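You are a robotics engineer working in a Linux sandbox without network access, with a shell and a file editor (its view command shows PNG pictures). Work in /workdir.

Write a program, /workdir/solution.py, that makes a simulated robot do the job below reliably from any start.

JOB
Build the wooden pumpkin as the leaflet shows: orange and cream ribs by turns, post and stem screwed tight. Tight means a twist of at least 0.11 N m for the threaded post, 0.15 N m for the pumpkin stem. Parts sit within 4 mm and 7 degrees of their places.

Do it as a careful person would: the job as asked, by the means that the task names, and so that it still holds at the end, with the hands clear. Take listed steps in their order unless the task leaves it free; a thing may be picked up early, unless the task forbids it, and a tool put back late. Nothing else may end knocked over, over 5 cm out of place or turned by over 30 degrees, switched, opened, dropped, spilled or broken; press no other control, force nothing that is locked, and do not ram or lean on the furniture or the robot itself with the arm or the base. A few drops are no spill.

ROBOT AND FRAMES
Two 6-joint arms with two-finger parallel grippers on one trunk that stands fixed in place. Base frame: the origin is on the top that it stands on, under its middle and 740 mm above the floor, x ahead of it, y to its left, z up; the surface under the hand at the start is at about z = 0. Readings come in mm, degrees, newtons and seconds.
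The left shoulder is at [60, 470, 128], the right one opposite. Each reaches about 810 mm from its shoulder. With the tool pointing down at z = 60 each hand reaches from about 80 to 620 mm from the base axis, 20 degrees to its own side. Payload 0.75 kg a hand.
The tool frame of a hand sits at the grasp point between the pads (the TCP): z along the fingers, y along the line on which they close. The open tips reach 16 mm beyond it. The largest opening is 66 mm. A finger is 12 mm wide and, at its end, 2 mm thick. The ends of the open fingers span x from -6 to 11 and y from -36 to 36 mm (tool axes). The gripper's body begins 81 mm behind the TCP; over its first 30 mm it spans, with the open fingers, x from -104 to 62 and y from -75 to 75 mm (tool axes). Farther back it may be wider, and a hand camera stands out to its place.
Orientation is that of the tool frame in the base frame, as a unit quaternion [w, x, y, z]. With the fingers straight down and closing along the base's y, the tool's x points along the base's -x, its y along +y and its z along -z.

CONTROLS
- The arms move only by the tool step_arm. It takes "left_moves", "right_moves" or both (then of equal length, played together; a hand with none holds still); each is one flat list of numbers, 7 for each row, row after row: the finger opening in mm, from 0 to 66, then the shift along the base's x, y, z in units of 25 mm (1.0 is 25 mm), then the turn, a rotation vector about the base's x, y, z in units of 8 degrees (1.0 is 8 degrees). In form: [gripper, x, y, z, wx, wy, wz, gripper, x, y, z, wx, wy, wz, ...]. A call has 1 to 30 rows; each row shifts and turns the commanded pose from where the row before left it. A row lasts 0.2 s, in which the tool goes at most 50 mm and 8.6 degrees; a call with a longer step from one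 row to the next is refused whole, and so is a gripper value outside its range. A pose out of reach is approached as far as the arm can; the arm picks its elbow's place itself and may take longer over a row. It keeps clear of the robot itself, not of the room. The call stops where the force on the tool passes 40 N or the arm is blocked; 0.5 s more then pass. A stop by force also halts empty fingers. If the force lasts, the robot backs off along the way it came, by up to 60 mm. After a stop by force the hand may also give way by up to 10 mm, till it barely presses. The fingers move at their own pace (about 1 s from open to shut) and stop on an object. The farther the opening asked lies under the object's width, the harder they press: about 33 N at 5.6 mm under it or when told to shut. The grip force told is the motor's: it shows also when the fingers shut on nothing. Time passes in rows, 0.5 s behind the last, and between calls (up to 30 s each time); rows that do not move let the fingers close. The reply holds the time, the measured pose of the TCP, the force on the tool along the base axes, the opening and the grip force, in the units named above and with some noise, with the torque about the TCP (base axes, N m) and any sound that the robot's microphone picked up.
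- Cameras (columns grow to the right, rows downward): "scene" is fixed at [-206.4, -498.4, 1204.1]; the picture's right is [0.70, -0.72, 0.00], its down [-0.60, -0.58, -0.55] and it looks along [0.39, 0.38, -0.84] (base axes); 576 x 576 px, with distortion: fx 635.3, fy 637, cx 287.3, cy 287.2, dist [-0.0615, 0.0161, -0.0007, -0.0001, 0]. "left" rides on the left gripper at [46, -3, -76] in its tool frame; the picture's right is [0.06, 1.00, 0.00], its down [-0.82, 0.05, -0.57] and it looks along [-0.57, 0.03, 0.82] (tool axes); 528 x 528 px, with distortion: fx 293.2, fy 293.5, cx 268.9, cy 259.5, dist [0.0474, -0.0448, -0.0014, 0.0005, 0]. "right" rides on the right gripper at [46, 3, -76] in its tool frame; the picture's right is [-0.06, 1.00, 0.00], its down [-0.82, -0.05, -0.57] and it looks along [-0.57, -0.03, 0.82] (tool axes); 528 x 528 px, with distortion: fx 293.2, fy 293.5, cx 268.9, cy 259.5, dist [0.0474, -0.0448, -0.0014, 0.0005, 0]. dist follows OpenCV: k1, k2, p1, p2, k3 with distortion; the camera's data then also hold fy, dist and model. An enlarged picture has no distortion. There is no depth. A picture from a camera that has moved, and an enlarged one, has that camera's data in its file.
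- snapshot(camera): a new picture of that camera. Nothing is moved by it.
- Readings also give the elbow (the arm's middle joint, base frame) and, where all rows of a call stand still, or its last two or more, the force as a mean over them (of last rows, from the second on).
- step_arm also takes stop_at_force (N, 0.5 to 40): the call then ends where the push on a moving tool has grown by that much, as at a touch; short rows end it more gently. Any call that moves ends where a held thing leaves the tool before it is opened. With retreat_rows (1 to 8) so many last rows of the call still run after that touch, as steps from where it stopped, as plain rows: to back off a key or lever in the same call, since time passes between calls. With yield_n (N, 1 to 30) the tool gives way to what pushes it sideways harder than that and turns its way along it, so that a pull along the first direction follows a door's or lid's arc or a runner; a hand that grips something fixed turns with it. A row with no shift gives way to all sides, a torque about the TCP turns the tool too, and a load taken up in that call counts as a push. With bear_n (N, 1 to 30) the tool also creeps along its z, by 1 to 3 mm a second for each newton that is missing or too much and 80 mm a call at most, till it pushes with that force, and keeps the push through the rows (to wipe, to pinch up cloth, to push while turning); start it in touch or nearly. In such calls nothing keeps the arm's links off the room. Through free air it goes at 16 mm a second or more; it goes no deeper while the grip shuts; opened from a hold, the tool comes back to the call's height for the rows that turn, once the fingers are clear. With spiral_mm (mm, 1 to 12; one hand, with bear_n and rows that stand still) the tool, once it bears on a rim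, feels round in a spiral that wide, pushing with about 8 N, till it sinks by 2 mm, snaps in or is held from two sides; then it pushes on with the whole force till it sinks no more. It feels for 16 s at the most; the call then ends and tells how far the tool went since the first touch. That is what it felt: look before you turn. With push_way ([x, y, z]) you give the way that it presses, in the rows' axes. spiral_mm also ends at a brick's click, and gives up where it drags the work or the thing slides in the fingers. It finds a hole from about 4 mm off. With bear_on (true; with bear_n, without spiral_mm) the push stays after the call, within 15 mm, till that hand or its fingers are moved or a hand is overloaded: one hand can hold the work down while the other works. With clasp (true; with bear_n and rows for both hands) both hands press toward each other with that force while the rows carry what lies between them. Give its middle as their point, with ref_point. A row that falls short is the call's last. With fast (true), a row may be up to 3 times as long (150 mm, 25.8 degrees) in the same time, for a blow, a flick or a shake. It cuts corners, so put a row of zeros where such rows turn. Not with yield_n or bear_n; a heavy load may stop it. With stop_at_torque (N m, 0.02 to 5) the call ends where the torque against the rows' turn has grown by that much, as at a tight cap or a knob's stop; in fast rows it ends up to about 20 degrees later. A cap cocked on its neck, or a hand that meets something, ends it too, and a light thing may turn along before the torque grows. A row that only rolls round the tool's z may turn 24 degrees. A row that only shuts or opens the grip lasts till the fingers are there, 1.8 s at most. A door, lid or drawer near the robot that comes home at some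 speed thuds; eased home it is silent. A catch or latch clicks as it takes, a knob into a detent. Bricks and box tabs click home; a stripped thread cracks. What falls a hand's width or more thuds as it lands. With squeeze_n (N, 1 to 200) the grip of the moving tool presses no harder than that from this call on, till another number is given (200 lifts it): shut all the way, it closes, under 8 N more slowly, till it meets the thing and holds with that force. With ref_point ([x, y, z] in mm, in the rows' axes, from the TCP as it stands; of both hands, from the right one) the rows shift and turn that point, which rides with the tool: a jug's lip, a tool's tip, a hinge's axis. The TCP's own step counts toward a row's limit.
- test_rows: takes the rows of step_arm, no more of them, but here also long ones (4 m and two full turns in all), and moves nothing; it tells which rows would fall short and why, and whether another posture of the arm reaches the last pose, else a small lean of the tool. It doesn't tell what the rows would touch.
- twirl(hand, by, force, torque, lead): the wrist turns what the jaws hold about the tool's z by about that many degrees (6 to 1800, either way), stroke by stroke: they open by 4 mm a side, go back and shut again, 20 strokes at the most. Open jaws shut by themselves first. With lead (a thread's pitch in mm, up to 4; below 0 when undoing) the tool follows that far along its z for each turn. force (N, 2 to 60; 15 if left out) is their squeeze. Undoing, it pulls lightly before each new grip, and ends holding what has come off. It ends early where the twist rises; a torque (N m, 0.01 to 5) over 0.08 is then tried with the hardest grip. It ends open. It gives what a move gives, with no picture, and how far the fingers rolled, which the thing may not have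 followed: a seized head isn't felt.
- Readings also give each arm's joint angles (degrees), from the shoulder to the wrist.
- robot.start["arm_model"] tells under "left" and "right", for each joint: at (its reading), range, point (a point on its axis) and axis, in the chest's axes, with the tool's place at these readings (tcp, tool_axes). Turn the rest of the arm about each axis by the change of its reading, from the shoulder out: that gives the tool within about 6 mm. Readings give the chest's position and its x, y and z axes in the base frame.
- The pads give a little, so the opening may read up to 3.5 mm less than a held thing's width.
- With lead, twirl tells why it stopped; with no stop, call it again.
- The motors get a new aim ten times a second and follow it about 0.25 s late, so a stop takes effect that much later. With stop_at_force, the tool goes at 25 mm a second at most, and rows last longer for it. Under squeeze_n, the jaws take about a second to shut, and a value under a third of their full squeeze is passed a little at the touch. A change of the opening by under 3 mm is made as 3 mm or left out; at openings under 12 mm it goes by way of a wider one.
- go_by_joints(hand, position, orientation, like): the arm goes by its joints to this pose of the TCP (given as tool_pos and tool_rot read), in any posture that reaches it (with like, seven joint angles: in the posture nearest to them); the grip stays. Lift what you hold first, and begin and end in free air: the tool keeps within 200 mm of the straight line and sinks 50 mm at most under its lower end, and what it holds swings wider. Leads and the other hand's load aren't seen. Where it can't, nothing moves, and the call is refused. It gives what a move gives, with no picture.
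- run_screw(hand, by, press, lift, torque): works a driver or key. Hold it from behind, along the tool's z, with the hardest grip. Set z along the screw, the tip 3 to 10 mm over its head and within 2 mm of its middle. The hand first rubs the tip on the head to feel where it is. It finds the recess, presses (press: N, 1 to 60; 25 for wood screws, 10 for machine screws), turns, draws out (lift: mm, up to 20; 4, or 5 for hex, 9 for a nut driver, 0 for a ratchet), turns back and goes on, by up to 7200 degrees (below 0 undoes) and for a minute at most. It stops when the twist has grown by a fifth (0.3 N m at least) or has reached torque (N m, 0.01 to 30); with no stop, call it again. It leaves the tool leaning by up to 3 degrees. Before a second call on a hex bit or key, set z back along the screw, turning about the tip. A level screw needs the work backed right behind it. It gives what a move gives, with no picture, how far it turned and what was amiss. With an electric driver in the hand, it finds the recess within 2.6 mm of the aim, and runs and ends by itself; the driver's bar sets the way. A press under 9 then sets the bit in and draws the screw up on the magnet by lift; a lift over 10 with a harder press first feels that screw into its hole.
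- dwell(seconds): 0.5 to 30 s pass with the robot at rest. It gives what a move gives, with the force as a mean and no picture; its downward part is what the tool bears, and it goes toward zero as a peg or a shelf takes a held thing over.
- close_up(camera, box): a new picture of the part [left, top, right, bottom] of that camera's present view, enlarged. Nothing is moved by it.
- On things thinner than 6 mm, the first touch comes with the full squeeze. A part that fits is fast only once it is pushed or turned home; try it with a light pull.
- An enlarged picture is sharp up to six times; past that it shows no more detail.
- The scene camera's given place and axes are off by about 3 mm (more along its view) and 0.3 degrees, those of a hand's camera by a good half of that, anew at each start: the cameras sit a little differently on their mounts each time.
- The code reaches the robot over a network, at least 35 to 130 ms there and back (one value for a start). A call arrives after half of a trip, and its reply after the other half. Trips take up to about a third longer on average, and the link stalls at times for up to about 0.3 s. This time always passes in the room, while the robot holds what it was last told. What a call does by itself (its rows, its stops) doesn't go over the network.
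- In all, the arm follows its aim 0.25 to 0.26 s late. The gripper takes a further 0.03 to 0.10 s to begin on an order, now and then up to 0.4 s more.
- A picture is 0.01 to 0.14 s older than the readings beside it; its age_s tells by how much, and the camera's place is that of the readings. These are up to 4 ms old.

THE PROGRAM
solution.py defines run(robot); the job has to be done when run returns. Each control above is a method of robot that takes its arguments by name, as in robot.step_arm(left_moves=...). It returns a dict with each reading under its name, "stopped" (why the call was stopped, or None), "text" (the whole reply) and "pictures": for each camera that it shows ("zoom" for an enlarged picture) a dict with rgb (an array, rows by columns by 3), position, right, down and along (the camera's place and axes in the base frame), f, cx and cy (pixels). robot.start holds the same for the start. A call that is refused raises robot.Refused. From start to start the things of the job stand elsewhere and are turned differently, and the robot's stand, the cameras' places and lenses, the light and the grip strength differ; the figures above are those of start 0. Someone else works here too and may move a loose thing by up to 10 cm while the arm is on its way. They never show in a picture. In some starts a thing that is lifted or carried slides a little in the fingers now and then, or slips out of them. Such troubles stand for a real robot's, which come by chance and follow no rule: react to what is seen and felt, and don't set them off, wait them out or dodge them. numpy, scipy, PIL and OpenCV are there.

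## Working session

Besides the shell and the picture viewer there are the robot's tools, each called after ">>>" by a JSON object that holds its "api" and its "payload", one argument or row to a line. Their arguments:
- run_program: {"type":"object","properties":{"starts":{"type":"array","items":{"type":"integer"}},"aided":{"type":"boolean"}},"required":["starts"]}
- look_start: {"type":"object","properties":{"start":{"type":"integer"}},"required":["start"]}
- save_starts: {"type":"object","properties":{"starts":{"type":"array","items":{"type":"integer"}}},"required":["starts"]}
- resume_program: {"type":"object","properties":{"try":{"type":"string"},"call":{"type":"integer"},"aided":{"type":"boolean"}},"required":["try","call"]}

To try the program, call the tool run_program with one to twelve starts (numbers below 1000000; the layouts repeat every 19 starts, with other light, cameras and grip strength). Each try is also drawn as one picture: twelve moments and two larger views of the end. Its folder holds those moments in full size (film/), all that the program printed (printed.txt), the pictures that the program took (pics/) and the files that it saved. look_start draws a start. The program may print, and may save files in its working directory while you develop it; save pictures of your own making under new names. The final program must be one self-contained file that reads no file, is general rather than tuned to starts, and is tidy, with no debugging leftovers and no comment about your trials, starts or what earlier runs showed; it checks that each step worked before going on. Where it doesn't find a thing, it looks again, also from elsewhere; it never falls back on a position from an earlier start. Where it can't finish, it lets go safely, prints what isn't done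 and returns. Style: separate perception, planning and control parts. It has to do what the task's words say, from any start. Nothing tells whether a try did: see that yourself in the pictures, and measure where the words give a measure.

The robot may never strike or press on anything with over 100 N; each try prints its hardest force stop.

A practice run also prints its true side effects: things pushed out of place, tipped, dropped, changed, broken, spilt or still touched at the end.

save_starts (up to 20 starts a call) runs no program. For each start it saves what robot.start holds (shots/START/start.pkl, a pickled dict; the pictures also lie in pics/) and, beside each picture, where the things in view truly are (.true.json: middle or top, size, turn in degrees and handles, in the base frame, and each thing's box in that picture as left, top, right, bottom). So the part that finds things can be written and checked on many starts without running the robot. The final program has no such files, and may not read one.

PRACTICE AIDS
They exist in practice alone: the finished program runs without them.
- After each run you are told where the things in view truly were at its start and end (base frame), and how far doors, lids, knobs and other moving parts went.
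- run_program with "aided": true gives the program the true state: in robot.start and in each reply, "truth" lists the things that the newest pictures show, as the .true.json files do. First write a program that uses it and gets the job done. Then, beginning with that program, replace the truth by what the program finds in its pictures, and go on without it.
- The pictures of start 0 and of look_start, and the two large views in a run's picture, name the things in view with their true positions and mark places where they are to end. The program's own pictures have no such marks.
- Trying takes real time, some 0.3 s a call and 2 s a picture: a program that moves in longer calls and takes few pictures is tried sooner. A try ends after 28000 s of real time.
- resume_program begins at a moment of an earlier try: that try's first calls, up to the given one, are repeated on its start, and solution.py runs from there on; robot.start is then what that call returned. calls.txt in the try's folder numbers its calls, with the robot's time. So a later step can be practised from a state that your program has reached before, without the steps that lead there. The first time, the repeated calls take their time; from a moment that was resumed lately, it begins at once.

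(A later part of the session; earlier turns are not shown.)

```bash
cd /workdir && ls && wc -l src/*.py && cat src/e_search.py
```

```text
a10.py
a11.py
a12.py
a13.py
a14.py
a15.py
a16.py
a9.py
ba.py
dbg.py
dev.py
e1.py
e2.py
e3.py
ed.py
ev.sh
hull.npy
lint.py
m.jpg
m.png
m1.py
m10.py
m11.py
m12.py
m13.py
m14.py
m15.py
m16.py
m17.py
m18.py
m19.py
m2.py
m20.py
m21.py
m22.py
m23.py
m24.py
m25.py
m3.py
m4.py
m5.py
m6.py
m7.py
m8.py
m9.py
mk.sh
mont.py
o1.txt
o2.txt
old
p1.py
p10.py
p11.py
p2.py
p3.py
p4.py
p5.py
p6.py
p7.py
p8.py
p9.py
pics
plot.py
rep.sh
runs
shots
sl.py
solution.py
src
start0
tr.py
v
vlib.py
vs.py
x1.py
x10.py
x11.py
x12.py
x13.py
x14.py
x2.py
x3.py
x4.py
x5.py
x6.py
x7.py
x8.py
x9.py
xlib.py
    97 src/a_math.py
   155 src/b_shapes.py
    60 src/c_kit.py
   274 src/d_vision.py
   149 src/e_search.py
   167 src/f_world.py
   110 src/g_kinematics.py
   202 src/h_planning.py
   236 src/i_control.py
   307 src/j_eyes.py
   167 src/k_cell.py
   428 src/l_hands.py
   162 src/m_job.py
    12 src/z_run.py
  2526 total
# =====================================================================================
# Perception: searching a picture for a thing by its colour and outline
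# =====================================================================================

def first(items):
    return items[0]


def ranked(scored):
    return sorted(scored, key=first, reverse=True)


def thinned(values, most):
    return values[np.linspace(0, len(values) - 1, min(most, len(values))).astype(int)]


class Search:
    """Rates poses of a frame by whether its bodies' colours show inside their outlines and not just outside."""

    def __init__(self, view, frame, bodies, unseen=None, taken=None):
        """`unseen` marks the pixels that an arm may cover, `taken` those that other things account for."""
        self.view, self.bodies, self.step = view, bodies, np.clip(bodies[0].shape.radius / 5, 4, 12)
        self.offsets = [inverse(frame.world()) @ body.world() for body in bodies]
        self.unseen = np.zeros(view.rgb.shape[:2], np.float32) if unseen is None else unseen.astype(np.float32)
        self.masks = {body.material: view.mask(body.material) * (1 if taken is None else ~taken) for body in bodies}

    def rate(self, places, blur):
        """Scores, up to 1, for poses that all look much the same from the camera; `blur` is their spacing."""
        view, typical, scores, weights = self.view, places[len(places) // 2], [], []
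        for body, offset in zip(self.bodies, self.offsets):
            shape, own = body.shape, typical @ offset
            index, across, outer = edges_seen(shape, carry(inverse(own), view.eye()))
            edge, across = thinned(shape.points[index[outer]], 40), thinned(across[outer], 40)
            margin = max(blur, 1.5 / view.scale(carry(own, shape.middle)))
            inside = np.r_[edge - min(margin, (shape.high - shape.low).min() / 2) * across, thinned(shape.skin, 20)]
            points = carry(offset, np.r_[inside, edge + 1.3 * margin * across])
            pixels = view.project(points @ np.swapaxes(places[:, :3, :3], 1, 2) + places[:, None, :3, 3])
            likeness = sample(self.masks[body.material], pixels)
            counts = view.contains(pixels, 0) * np.maximum(1 - sample(self.unseen, pixels), likeness)
            means = [(likeness * counts)[:, part].sum(1) / (0.75 * counts[:, part].sum(1) + 0.25 * count)
                     for part, count in ((slice(len(inside)), len(inside)), (slice(len(inside), None), len(edge) + 1))]
            scores.append(means[0] * (1 - means[1]))
            weights.append(np.sqrt(shape.radius))
        return np.average(scores, 0, weights)

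    def on_ground(self, rests, area):
        """Scores and poses, best first, among the poses `rests` moved about an area: its middle and half sizes."""
        view, body, spots, found = self.view, self.bodies[0], ground_spots(*area, self.step), []
        middle = carry(rests[0] @ self.offsets[0], body.shape.middle)
        width = int(np.clip(1.2 * body.shape.radius * view.scale(spots.mean(0)), 3, 99))
        pixels = view.project(spots + middle * UP)
        likely = sample(cv2.blur(self.masks[body.material], (width, width)), pixels) > 0.08
        spots = spots[likely & view.contains(pixels, -width)]
        tiles = np.round(spots[:, :2] / (0.3 * view.eye()[2]))
        for tile in np.unique(tiles, axis=0):
            near = spots[(tiles == tile).all(1)]
            for rest in rests:
                places = np.repeat(rest[None], len(near), 0)
                places[:, :3, 3] += near
                scores = self.rate(places, 0.6 * self.step)
                found.append((scores.max(), places[scores.argmax()]))
        return ranked(found)


def in_the_air(searches, area, height=220):
    """Poses at any height and of any turn that put a body where all the views may have its colour; best first."""
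    body, step = searches[0].bodies[0], searches[0].step / 2
    shape, (middle, half_sizes) = body.shape, area
    low, high = np.r_[np.subtract(middle, half_sizes), -2 * step], np.r_[np.add(middle, half_sizes), height]
    grid = np.moveaxis(np.mgrid[tuple(slice(a, b, step) for a, b in zip(low, high))], 0, -1)
    seen, allowed = 0, grid[..., 2] > 0
    for search in searches:
        pixels = search.view.project(grid)
        inside = search.view.contains(pixels, 0)
        likeness = sample(search.masks[body.material], pixels) * inside
        seen = np.maximum(seen, likeness)
        allowed = allowed * np.maximum(likeness, 0.6 * np.maximum(sample(search.unseen, pixels), ~inside))
    hull = uniform_filter(maximum_filter(seen * allowed, 2), 3)
    dense = uniform_filter(hull, int(1.2 * shape.radius / step), mode="constant")[::2, ::2, ::2]
    spots = 2 * np.array(np.unravel_index(np.argsort(-dense, axis=None)[:2000], dense.shape)).T
    border = int(shape.radius / step) + 2
    hull, found = np.pad(hull, border), []
    strides, skin = np.array(hull.strides) // hull.itemsize, thinned(shape.skin, 40) - shape.middle
    for turned in Rotation.random(5000, random_state=0).as_matrix():
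        cells = np.round(skin @ turned.T / step).astype(int)
        scores = hull.ravel()[((spots + border) @ strides)[:, None] + cells @ strides]
        best = scores.mean(1).argmax()
        found.append((scores[best].mean(), pose(turned, low + step * spots[best]) @ shift(*-shape.middle)))
    return ranked(found)


def polish(searches, place, steps, pivot=np.eye(4), rounds=3):
    """Improve a pose by ever smaller `steps` along and about the axes of `pivot`, a pose in its own frame."""
    steps = np.array(steps, float)
    twists = np.array(list(itertools.product(*((-1, 0, 1) if step else (0,) for step in steps))))
    for _ in range(rounds):
        moves = np.array([pivot @ from_twist(twist * steps) @ inverse(pivot) for twist in twists])
        for _ in range(4):
            scores = np.mean([search.rate(place @ moves, 0.7 * steps[:3].max()) for search in searches], 0)
            if scores.max() <= scores[len(moves) // 2]:
                break
            place = place @ moves[scores.argmax()]
        steps /= 2
    return scores.max(), place


def distinct(places):
    """These poses without those that are nearly the same as an earlier one."""
    return [place for count, place in enumerate(places)
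            if all(length(to_twist(inverse(other) @ place)) > 6 for other in places[:count])]


def ground_spots(middle, half_sizes, step):
    xs, ys = (np.arange(-(half // step), half // step + 1) * step + at for at, half in zip(middle, half_sizes))
    return np.stack(np.broadcast_arrays(xs[:, None], ys, 0.0), -1).reshape(-1, 3)


def slots_found(views, blockers, place, radius, heights, count):
    """A pose turned the least way about its z that puts its x axis on one of `count` evenly spread holes."""
    angles, height = np.arange(0, 360, 1.0), max(heights, key=lambda height: height * place[2, 2])
    ring = np.c_[np.cos(angles * DEG), np.sin(angles * DEG), 0 * angles]
    points = carry(place, np.array([ring * radius * part + height * UP for part in (0.88, 1, 1.12)]))
    odd = np.zeros(points.shape[:2])
    for view in views:
        pixels = view.project(points)
        colours = sample(view.features, pixels)
        around = np.median([np.roll(colours, round(by / radius), 1) for by in np.linspace(-700, 700, 9)], 0)
        shown = view.contains(pixels) & ~blockers.hide(points[1] + 2 * UP, view.eye())
        odd += np.minimum(length(colours - around), 0.6) * shown
    folded = odd.mean(0).reshape(count, -1).mean(0)
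    best = np.argmax(sum(np.roll(folded, by) for by in range(-int(160 / radius), int(160 / radius) + 1)))
    return place @ turn(z=wrap(best, 360 / count))


def find_leaflet(view, unseen):
    """The outline of all the ground that the leaflet covers in this view, if it shows."""
    step = 5.0
    spots = ground_spots((550, 0), (200, 500), step)
    pixels = view.project(spots)
    light = view.features[..., 0] > view.table_colour[0] + 0.1
    paper = (sample(view.mask("paper") * (light & ~unseen), pixels) > 0.5) & view.contains(pixels)
    paper = paper.reshape(len(np.unique(spots[:, 0])), -1).astype(np.uint8)
    count, labels, sizes, _ = cv2.connectedComponentsWithStats(cv2.morphologyEx(paper, cv2.MORPH_OPEN, np.ones((4, 4))))
    large = [k for k in range(1, count) if sizes[k, cv2.CC_STAT_AREA] * step ** 2 > 3000]
    if not large:
        return None
    return cv2.convexHull(spots[np.isin(labels, large).ravel(), :2].astype(np.float32))[:, 0].astype(float)
```

```bash
cd /workdir && cat src/j_eyes.py src/f_world.py
```

```text
# =====================================================================================
# Perception: keeping the world in line with what the cameras show
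# =====================================================================================

class Camera:
    """The scene camera, or the one on an arm."""

    def __init__(self, robot, name, arm=None):
        picture = robot.start["pictures"][name]
        self.robot, self.name = robot, name
        self.frame = arm.eye if arm else Frame(picture_pose(picture))
        self.lens = View(picture, self.frame, np.zeros(3) if arm else None)

    def faces(self, point):
        return self.lens.contains(self.lens.project(point))

    def view(self, points=None, margin=12.0):
        """A new picture: the whole one, or an enlarged one of these points."""
        if points is None:
            picture = self.robot.snapshot(camera=self.name)["pictures"][self.name]
        else:
            size = self.lens.size[0]
            pixels = np.clip(self.lens.project(points), 0, size)
            half = np.ptp(pixels, axis=0).max() / 2 + margin * self.lens.scale(points.mean(0))
            half = np.clip(half, size / 12, size / 2 - 1)
            middle = np.clip((pixels.min(0) + pixels.max(0)) / 2, half, size - half)
            box = np.r_[middle - half, middle + half].tolist()
            picture = self.robot.close_up(camera=self.name, box=box)["pictures"]["zoom"]
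        return View(picture, self.frame, self.lens.table_colour)


class Eyes:
    """Finds things and measures their poses, and with them those of the hands."""
    HAND_SLACK = (1.5, 1.5, 1.5, 0.5, 0.5, 0.5)
    SCENE_SLACK = (0.5, 0.5, 2, 0.1, 0.1, 0.05)
    RANGE_SLACK = (0, 0, 10, 0, 0, 0)
    PAD_SLACK = (3, 1, 3, 1, 4, 1)
    SEATED_SLACK = (0.3, 0.3, 0.5, 1, 1, 1)
    SCREW_SLACK = (0.3, 0.3, 1, 0.3, 0.3, 0)
    LOOSE_SLACK = (4, 4, 4, 5, 5, 5)
    TABLE = (330, 0), (330, 560)

    def __init__(self, robot, world, arms):
        self.world, self.arms = world, arms
        self.scene = Camera(robot, "scene")
        self.cameras = {arm: Camera(robot, arm.side, arm) for arm in arms}

    def balls(self):
        return np.concatenate([arm.balls() for arm in self.arms])

    def blockers(self):
        return Blockers(self.world.bodies(), self.balls())

    def holder(self, thing):
        return next((arm for arm in self.arms if arm.pads is thing.frame.parent), None)

    def fit(self, views, things, reach=4.0, loose=()):
        """Fit things to the views. If the first is free to turn and its slots do not show, search for them."""
        fit, thing = self.fit_edges(views, things, reach, loose), things[0]
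        free = thing in loose or len(things) == 1 and not self.holder(thing)
        shown, fitted = fit.support(thing.body, rims=True), [frame.local for frame in fit.frames]
        if free and thing.kind.slots and shown < 0.6:
            thing.frame.put(slots_found(views, self.blockers(), thing.world(), *thing.kind.slots))
            turned = self.fit_edges(views, things, 3, loose)
            if turned.support(thing.body, rims=True) > shown + 0.1:
                turned.starts = fit.starts
                return turned
            self.restore(fit.frames, fitted)
        return fit

    def fit_edges(self, views, things, reach, loose):
        """Fit things, the hands that hold or see them and the scene camera to the views."""
        slacks = {}
        for thing in things:
            holder = self.holder(thing)
            if holder:
                slacks.update({holder.pads: self.PAD_SLACK, holder.tool: self.HAND_SLACK})
            elif thing in loose or thing.askew and thing.frame.parent is None:
                slacks[thing.frame] = self.LOOSE_SLACK * np.array([1, 1, 1, 1, 1, not thing.kind.threaded])
            elif thing.frame.parent:
                seat = self.world.mounted.get(thing, thing.home)
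                thing.frame.local = seat @ from_twist(0.8 * to_twist(inverse(seat) @ thing.frame.local))
                slacks[thing.frame] = self.SCREW_SLACK if thing.kind.threaded else self.SEATED_SLACK
            else:
                steep = np.abs(thing.world()[2, :3]) > 0.9
                slacks[thing.frame] = np.r_[reach * ~steep, 2 * reach * steep]
        for view in views:
            if view.frame.parent:
                slacks[view.frame.parent] = self.HAND_SLACK
            elif len(views) > 1:
                slacks[view.frame] = self.SCENE_SLACK
            elif self.world.base in things:
                slacks[view.frame] = self.RANGE_SLACK
        fit = Fit(views, [body for thing in things for body in thing.bodies], slacks, self.blockers(), reach)
        for arm in self.arms:
            arm.keep_fit()
        return fit

    def restore(self, frames, places):
        for frame, place in zip(frames, places):
            frame.local = place
        for arm in self.arms:
            arm.keep_fit()

    def undo(self, fit):
        self.restore(fit.frames, fit.starts)

    def searcher(self, view, thing, floors=()):
        """A search for a thing, with what it bears, where the view shows nothing else that is known.

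        It may lie on the bodies `floors`, so these count only where they show their own colour.
        """
        group = self.world.group(thing)
        others = self.world.bodies(without=group)
        taken = view.covered([body for body in others if body.material and body not in floors])
        for body in set(floors) & set(others):
            taken |= view.covered([body]) & (view.mask(body.material) > 0.15 * view.mask(thing.body.material))
        return Search(view, thing.frame, [member.body for member in group], view.covered(others, self.balls()), taken)

    def search(self, view, thing, area):
        """Scores and poses of a thing on the table, best first."""
        search, rests = self.searcher(view, thing), thing.kind.rests
        if len(self.world.group(thing)) > 1:
            rests = spun(rests[0], 12)
        found = search.on_ground(rests, area)
        sides_up = {tuple(place[2].round(1)): place for _, place in found[::-1]}
        places = distinct([place for _, place in found[:5]] + list(sides_up.values()))
        steps = [search.step / 2, search.step / 2, 0, 0, 0, 6 * (len(rests) > 1)]
        return ranked(polish([search], place, steps, pose(place[:3, :3].T)) for place in places) or [(0.0, None)]

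    def search_askew(self, views, part, area):
        """Scores and poses of a part that leans on something or has dropped straight down, best first."""
        floors = [thing.body for thing in (self.world.base, *self.world.holders)]
        searches, middle = [self.searcher(view, part, floors) for view in views], part.body.shape.middle
        rated = [(np.mean([search.rate(place[None], 0.6 * search.step) for search in searches]), place)
                 for _, place in in_the_air(searches, area)[:500]]
        places = [place for _, place in ranked(rated)[:24]] + [shift(z=-drop) @ part.world() for drop in (0, 15, 30)]
        steps = [0.7 * searches[0].step] * 3 + [8, 8, 8 * (not part.kind.threaded)]
        return ranked(polish(searches, place, steps, shift(*middle)) for place in places)

    def in_sight(self, thing):
        """Whether the scene camera should see most of a thing and what it bears."""
        group = self.world.group(thing)
        points = np.concatenate([thinned(member.points(), 20) for member in group])
        blockers = Blockers(self.world.bodies(without=group), self.balls())
        return blockers.hide(points, self.scene.lens.eye()).mean() < 0.3

    def absent(self, thing):
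        """The parts on a thing that the scene camera should see and does not."""
        group = self.world.group(thing)
        fit = self.fit([self.scene.view(np.concatenate([member.points() for member in group]))], group)
        return [part for part in group[1:] if self.in_sight(part) and fit.support(part.body) < 0.25]

    def measure(self, views, thing):
        """Fit a thing that stands free, with what it bears, to some views. Tells how well it shows, up to 1."""
        group = self.world.group(thing)
        fit = self.fit(views, group, reach=9)
        rims = [fit.support(thing.body, rims=True)] if thing.kind.slots and len(group) == 1 else []
        return np.mean([fit.support(member.body) for member in group] + rims) * self.world.rests(thing)

    def confirm(self, cameras, thing, places, least=0.45):
        """Put a thing at the best of some poses close together and tell how well it shows; 0 if under `least`."""
        group, results = self.world.group(thing), []
        frames = [member.frame for member in group] + [self.scene.frame] + [arm.tool for arm in self.arms]
        starts = [frame.local for frame in frames]
        thing.frame.put(places[0])
        points = np.concatenate([member.points() for member in group])
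        views = [camera.view(points, margin=25) for camera in cameras]
        for place in places:
            thing.frame.put(place)
            results.append((self.measure(views, thing) - tilt(place) / 3000, [frame.local for frame in frames]))
            self.restore(frames, starts)
        support, found = max(results, key=first)
        if support < least:
            return 0.0
        self.restore(frames, found)
        return support

    def confirm_best(self, cameras, thing, found, least=0.45):
        """Confirm a thing at the best of the poses that a search has found, or at a good one beside it."""
        best, middle = found[0][0], thing.body.shape.middle
        if best < 0.2:
            return 0.0
        places = [place for score, place in found
                  if score > 0.7 * best and length(carry(place, middle) - carry(found[0][1], middle)) < 30]
        places = distinct([place @ flip for place in places[:6] for flip in thing.kind.flips])
        return self.confirm(cameras, thing, places, least)

    def at_home(self, camera, part):
        """Put a part back in its holder if it shows there; say whether it does."""
        if part.holder is None or part.holder in self.world.missing:
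            return False
        last = part.world()
        part.frame.parent, part.frame.local = part.holder.frame, part.home
        fit = self.fit([camera.view(np.r_[part.points(), part.holder.points()])], self.world.group(part.holder))
        shows = fit.support(part.body) > 0.55
        if not shows:
            self.undo(fit)
            part.frame.parent, part.frame.local = None, last
        return shows

    def spot(self, camera, view, thing, area):
        """Put a thing where it shows in an area, and say whether that is sure.

        Only a hand's camera sees a part askew, or is trusted where it shows poorly.
        """
        thing.askew = False
        cameras = list(dict.fromkeys([camera, self.scene]))
        support = self.confirm_best(cameras, thing, self.search(view, thing, area))
        if support < 0.7 and thing.kind.grasps:
            if camera is self.scene:
                return False
            thing.askew = True
            found = self.search_askew([view, self.scene.view()], thing, area)
            thing.askew = bool(self.confirm_best(cameras, thing, found, max(support + 0.05, 0.55)))
        return support > 0 or thing.askew

    def find(self, camera, area=TABLE):
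        """Look for the missing things in one picture; first the large ones, and those that show best."""
        view, missing = camera.view(), self.world.missing
        scores = {thing: self.search(view, thing, area)[0][0] + thing.body.shape.radius / 200 for thing in missing}
        for thing in sorted(missing, key=lambda thing: (bool(thing.kind.grasps), bool(thing.holder), -scores[thing])):
            missing.remove(thing)
            if not (self.at_home(camera, thing) or self.spot(camera, view, thing, area)):
                missing.append(thing)

    def note_leaflet(self):
        view = self.scene.view()
        outline = find_leaflet(view, view.covered(balls=self.balls()))
        if outline is not None:
            self.world.place_leaflet(outline)

    def sight_base(self, arm):
        """Calibrate an arm by where the base shows its camera to be; say whether the base shows."""
        camera, base = self.cameras[arm], self.world.base
        view = camera.view()
        if not camera.lens.table_colour.any():
            view.table_colour = camera.lens.table_colour = view.find_table_colour()
        view.frame = Frame(arm.eye.world())
        search = Search(view, base.frame, [base.body], view.covered(balls=self.balls()))
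        _, place = polish([search], base.world(), (16, 16, 0, 0, 0, 0))
        place = slots_found([view], Blockers(), place, *BASE_KIND.slots)
        view.frame.put(base.world() @ inverse(place) @ view.frame.world())
        blockers = Blockers(self.world.bodies(), placed(self.balls(), view.frame.world() @ inverse(arm.eye.world())))
        for reach in (10, 3):
            fit = Fit([view], base.bodies, {view.frame: (25, 25, 25, 6, 6, 6)}, blockers, reach)
        if min(fit.support(base.body), fit.support(base.body, rims=True)) < 0.55:
            return False
        arm.calibration.learn(arm.read, view.frame.world(), np.linalg.inv(fit.information))
        arm.refresh()
        return True

    def aim_scene(self):
        """Correct the scene camera by the base; say whether the base still shows where it was."""
        base = self.world.base
        view = self.scene.view(base.points(), margin=30)
        fit = Fit([view], base.bodies, {view.frame: (3, 3, 5, 0.3, 0.3, 0.3)}, self.blockers(), reach=12)
        shows = max(fit.support(base.body), fit.support(base.body, rims=True)) > 0.5
        if not shows:
            self.undo(fit)
        return shows

    def look_at(self, arm, part):
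        """Measure a part, and what it stands in, from the arm's camera; say whether it shows where it should."""
        carrier = self.world.carrier(part)
        things, points = self.world.group(carrier), np.r_[part.points(), carrier.points()]
        views = [camera.view(points) for camera in [self.cameras[arm]] + [self.scene] * carrier.askew]
        for reach in (4, 9):
            fit = self.fit(views, things, reach)
            if fit.support(part.body, view=views[0]) > 0.55 - 0.01 * reach:
                return True
            self.undo(fit)
        return False

    def has_risen(self, arm, holder, by):
        """Whether a holder shows higher up than where it stood."""
        places = np.array([holder.world(), shift(z=by) @ holder.world()])
        points = np.r_[holder.points(), holder.points() + by * UP]
        views = [camera.view(points) for camera in (self.scene, self.cameras[arm])]
        stayed, risen = np.mean([self.searcher(view, holder).rate(places, 3.0) for view in views], 0)
        return risen > stayed

    def gauge(self, part, onto, target, loose=()):
        """Measure a part against the thing that takes it, near the point `target`, with all the cameras."""
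        things = list(dict.fromkeys([part, *self.world.group(self.world.carrier(onto))]))
        points = np.r_[part.points(), target + 45 * np.r_[np.eye(3)[:2], -np.eye(3)[:2]]]
        views = [camera.view(points) for camera in (self.scene, *self.cameras.values()) if camera.faces(target)]
        fit = self.fit(views, things, 5, loose)
        if fit.support(part.body) < 0.7 and self.holder(part):
            support, pads = fit.support(part.body), self.holder(part).pads
            before = pads.local
            self.trace_slip(views, part)
            fit = self.fit(views, things, 5)
            if fit.support(part.body) < support:
                pads.local = before
                fit = self.fit(views, things, 2)
        return fit

    def trace_slip(self, views, part):
        """Search for how a held part has slid and turned between the pads."""
        pads, pivot = self.holder(part).pads, inverse(part.frame.local)
        searches = [self.searcher(view, part) for view in views]
        starts = [pads.world() @ turn(y=angle) @ part.frame.local for angle in (0, -15, 15)]
        _, place = max((polish(searches, start, (4, 0, 4, 0, 5, 0), pivot) for start in starts), key=first)
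        pads.put(place @ pivot)


# =====================================================================================
# What is known of the table
# =====================================================================================

Grasp = namedtuple("Grasp", "place width cost firm")


def pinch(x, z, lean, width, cost=0.0, heading=0.0):
    """Both ways round of a grasp that closes along y and comes from above, leaning toward +x."""
    return [Grasp(turn(z=heading) @ shift(x, 0, z) @ turn(y=180 + lean) @ turn(z=flip), width,
                  cost + (min(abs(lean), 90) / 35) ** 2, True) for flip in (0, 180)]


def rescue_grasps(shape, spots, necks):
    """Grasps that serve only to lift a fallen plate and to pass it to the other hand.

    They take its faces from any side at the `spots`, or else its edges with the fingertips at the `necks`:
    x, z, the angle to x at which the fingers close, and the width there.
    """
    faces = [Grasp(shift(x, 0, z) @ turn(y=lean) @ turn(z=flip) @ shift(z=-6), 6, 6.0, False)
             for x, z in spots for lean in range(0, 360, 30) for flip in (0, 180)]
    edges = [Grasp(shift(x, 0, z) @ turn(y=-across) @ turn(x=side) @ turn(z=flip)
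                   @ shift(z=1.5 - 6 * abs(np.sin(lean * DEG))) @ turn(y=lean) @ shift(z=-16),
                   width, 10.0 + (lean / 22) ** 2, False)
             for x, z, across, width in necks
             for side in (90, -90) for flip in (90, -90) for lean in (0, -22, 22, -44, 44)]
    return [grasp for grasp in faces + edges if (shape.distance(carry(grasp.place, PALM[:, :3])) > PALM[:, 3]).all()]


def spun(rest, step=15):
    return [turn(z=angle) @ rest for angle in range(0, 360, step)]


class Kind:
    """What is known of a sort of thing.

    `rests` are the poses in which it stays on the table; it looks much the same in all its `flips`.
    `slots` are the radius, the mouths' heights and the number of its slots.
    A part's `tip` goes in first, `depth` deep. A `threaded` part may be held at any turn and is screwed the last bit.
    """

    def __init__(self, shapes, rests, grasps=(), tip=(0, 0, 0), depth=0.0, threaded=False, slots=None):
        self.shapes, self.rests, self.grasps, self.slots = shapes, rests, sum(grasps, []), slots
        self.firm_grasps = [grasp for grasp in self.grasps if grasp.firm]
        self.tip, self.depth, self.threaded = np.array(tip, float), depth, threaded
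        self.turns = spun(np.eye(4)) if threaded else [np.eye(4)]
        self.flips = [np.eye(4)]
        if grasps and isinstance(shapes[0], Lathe):
            self.flips.append(shift(*2 * shapes[0].middle) @ turn(x=180))
        self.entry = depth - threaded * THREAD_TRAVEL
        points = np.concatenate([shape.points for shape in shapes])
        self.points = points[np.unique(np.round(points / 9), axis=0, return_index=True)[1]]


BASE_KIND = Kind([BASE, STUD], [shift(z=BASE_TOP)], slots=(SLOT_RADIUS, [0], 8))
PLATE_RESTS = spun(shift(z=3) @ turn(x=90), 12) + spun(shift(z=3) @ turn(x=-90), 12)
RIB_KIND = Kind([RIB], PLATE_RESTS, [
    *(pinch(-8, 117, lean, 6) for lean in (-30, -20, -10, 0, 10, 20, 30)),
    *(pinch(9, 108, lean, 6, 0.2) for lean in (10, 20, 30, 40, 50)),
    *(pinch(25, 86, lean, 6, 0.6) for lean in (40, 55, 70)),
    *(pinch(-28, 116, lean, 6, 1.0) for lean in (-45, -30, -15)),
    pinch(31, 58, 90, 6, 3.0), pinch(14, 17, 135, 6, 3.0),
    rescue_grasps(RIB, [(0, -4), (14, 16), (28, 44), (27, 78), (10, 105), (-20, 115), (-45, 109)],
                  [(0, -8, 0, 27.8), (22.5, 27, -27, 25), (29.6, 58, -4, 26.1), (24.4, 85, 20, 26.1), (7, 107, 54, 25),
                   (-18, 115.4, 84, 24.3)])],
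    tip=(0, 0, -RIB_TENON), depth=RIB_TENON)
LEAF_KIND = Kind([LEAF], PLATE_RESTS, [
    *(pinch(20, 35, lean, 6) for lean in (-20, -10, 0, 10, 20)),
    *(pinch(27, 32, lean, 6, 0.3) for lean in (30, 45, 60)),
    *(pinch(16 + lean / 5, 49, lean, 6, 2.0) for lean in (-10, 5, 20)),
    pinch(33, 24, 90, 6, 2.0), pinch(43, 17, 105, 6, 3.0), pinch(0, 0, 180, 6, 3.0), pinch(-2, -3, 215, 6, 3.0),
    rescue_grasps(LEAF, [(0, 0), (17, 38), (33, 24)], [(0, -6, 0, 9), (6.5, 10, -38, 12)])],
    tip=(0, 0, -LEAF_TENON), depth=LEAF_TENON)
POST_KIND = Kind([POST, POST_STUD], spun(shift(z=10) @ turn(y=90), 10), [
    *(pinch(0, 114, lean, 20) for lean in (0, 10, 20, 30)),
    *(pinch(8, height, lean, 20, 1.0) for height in (45, 75) for lean in (60, 75, 90)),
    pinch(6, 20, 90, 20, 3.0), pinch(6, 20, 125, 20, 3.0), pinch(6, 108, 50, 20, 3.0), pinch(8, 108, 90, 20, 3.0)],
    depth=STUD_HEIGHT, threaded=True)
STEM_KIND = Kind([STEM], [np.eye(4), *spun(shift(z=12.5) @ turn(y=96), 24)], [
    *(pinch(0, 25, lean, 23) for lean in (0, 10, 20, 30)),
    *(pinch(lean / 8, 33, lean, 22, 1.5) for lean in (10, 25, 40, 55)),
    *(pinch(7, 14, lean, 24, 1.0) for lean in (45, 60, 75, 90, 105, 120, 135))],
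    depth=POST_HEIGHT - CROWN_SEAT - CROWN_HEIGHT, threaded=True)
CROWN_KIND = Kind([CROWN], [np.eye(4), shift(z=CROWN_HEIGHT) @ turn(x=180)], [
    pinch(8 * np.sin(lean * DEG), 13 + 8 * np.cos(lean * DEG), lean, 58, 0, heading)
    for heading in np.arange(0, 360, 11.25) for lean in (0, 15, 30, 45, 90, 180)],
    tip=(0, 0, CROWN_RECESS), depth=POST_HEIGHT - POST_WOOD, slots=(LEAF_RADIUS, [CROWN_HEIGHT, CROWN_RECESS], 2))


class Thing:
    """A part, a holder or the base. Things that stand in another one, or are held, ride on its frame.

    A part is `askew` if it neither sits in a place of its own nor lies flat on the table.
    """

    def __init__(self, name, kind, material, holder=None, along=0.0, height=0.0):
        self.name, self.kind, self.material = name, kind, material
        self.holder, self.home = holder, shift(0, along * HOLDER_PITCH, height)
        self.frame = Frame(self.home, holder and holder.frame)
        self.bodies = [Body(shape, self.frame, None if count else material) for count, shape in enumerate(kind.shapes)]
        self.body, self.askew = self.bodies[0], False

    def world(self):
        return self.frame.world()

    def points(self):
        return carry(self.world(), self.kind.points)


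class World:
    """The things of the job, as far as they have been found, and the fixed obstacles."""

    def __init__(self, shoulders):
        self.base = Thing("base", BASE_KIND, "walnut")
        self.holders = long_rack, short_rack, block = [
            Thing(name, Kind([shape], spun(np.eye(4), 12)), "pine")
            for name, shape in (("long rack", LONG_RACK), ("short rack", SHORT_RACK), ("leaf block", LEAF_BLOCK))]
        self.ribs = [Thing(f"{colour} rib", RIB_KIND, colour, rack, start + k, HOLDER_TOP)
                     for rack, start, colours in ((long_rack, -2, "orange orange cream cream"),
                                                  (short_rack, -1.5, "orange cream orange cream"))
                     for k, colour in enumerate(colours.split())]
        self.leaves = [Thing("leaf", LEAF_KIND, "green", block, along, HOLDER_TOP) for along in (-0.5, 0.5)]
        self.post = Thing("post", POST_KIND, "walnut", long_rack, 2, POST_FOOT)
        self.crown, self.stem = Thing("crown", CROWN_KIND, "green"), Thing("stem", STEM_KIND, "bark")
        self.things = [self.base, *self.holders, *self.ribs, *self.leaves, self.post, self.crown, self.stem]
        self.missing, self.mounted = self.standing(), {}
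        pedestal = Lathe([(105, 0), (105, 20), (72, 30), (62, 150)], spacing=20, sides=12)
        self.fixtures = [Body(Lathe([(48, 0), (48, 70), (26, 90), (26, 900)], spacing=40, sides=12), Frame(np.eye(4))),
                         *(Body(pedestal, Frame(shift(x, y))) for x, y, _ in shoulders)]

    def place_leaflet(self, outline):
        self.fixtures[3:] = [Body(Prism(outline, 0, LEAFLET_HEIGHT, spacing=40), Frame(np.eye(4)), "paper")]

    def standing(self):
        """The things that are neither held nor in another one."""
        return [thing for thing in self.things if thing.frame.parent is None]

    def unmount(self, thing):
        thing.askew |= thing.frame.parent is not None
        thing.frame.attach(None)
        self.mounted.pop(thing, None)

    def lose(self, thing):
        self.unmount(thing)
        if thing not in self.missing:
            self.missing.append(thing)

    def group(self, thing):
        """A thing and all that rides on it."""
        return [thing] + [other for other in self.things if other is not thing and thing.frame in other.frame.chain()]

    def carrier(self, thing):
        """The thing that stands on the table and bears this one; else this one."""
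        return next((other for other in self.things if other.frame is thing.frame.chain()[-1]), thing)

    def rests(self, thing):
        """Whether a thing lies on the table or on something else, and not inside either."""
        points = thing.points()
        distances = np.min([points[:, 2]] + [body.shape.distance(carry(inverse(body.world()), points))
                                             for body in self.bodies(without=self.group(thing))], 0)
        return points[:, 2].min() > -6 and distances.min() < 8 and np.mean(distances < -3) < 0.3

    def bodies(self, without=()):
        return self.fixtures + [body for thing in self.things for body in thing.bodies
                                if thing not in without and self.carrier(thing) not in self.missing]
```

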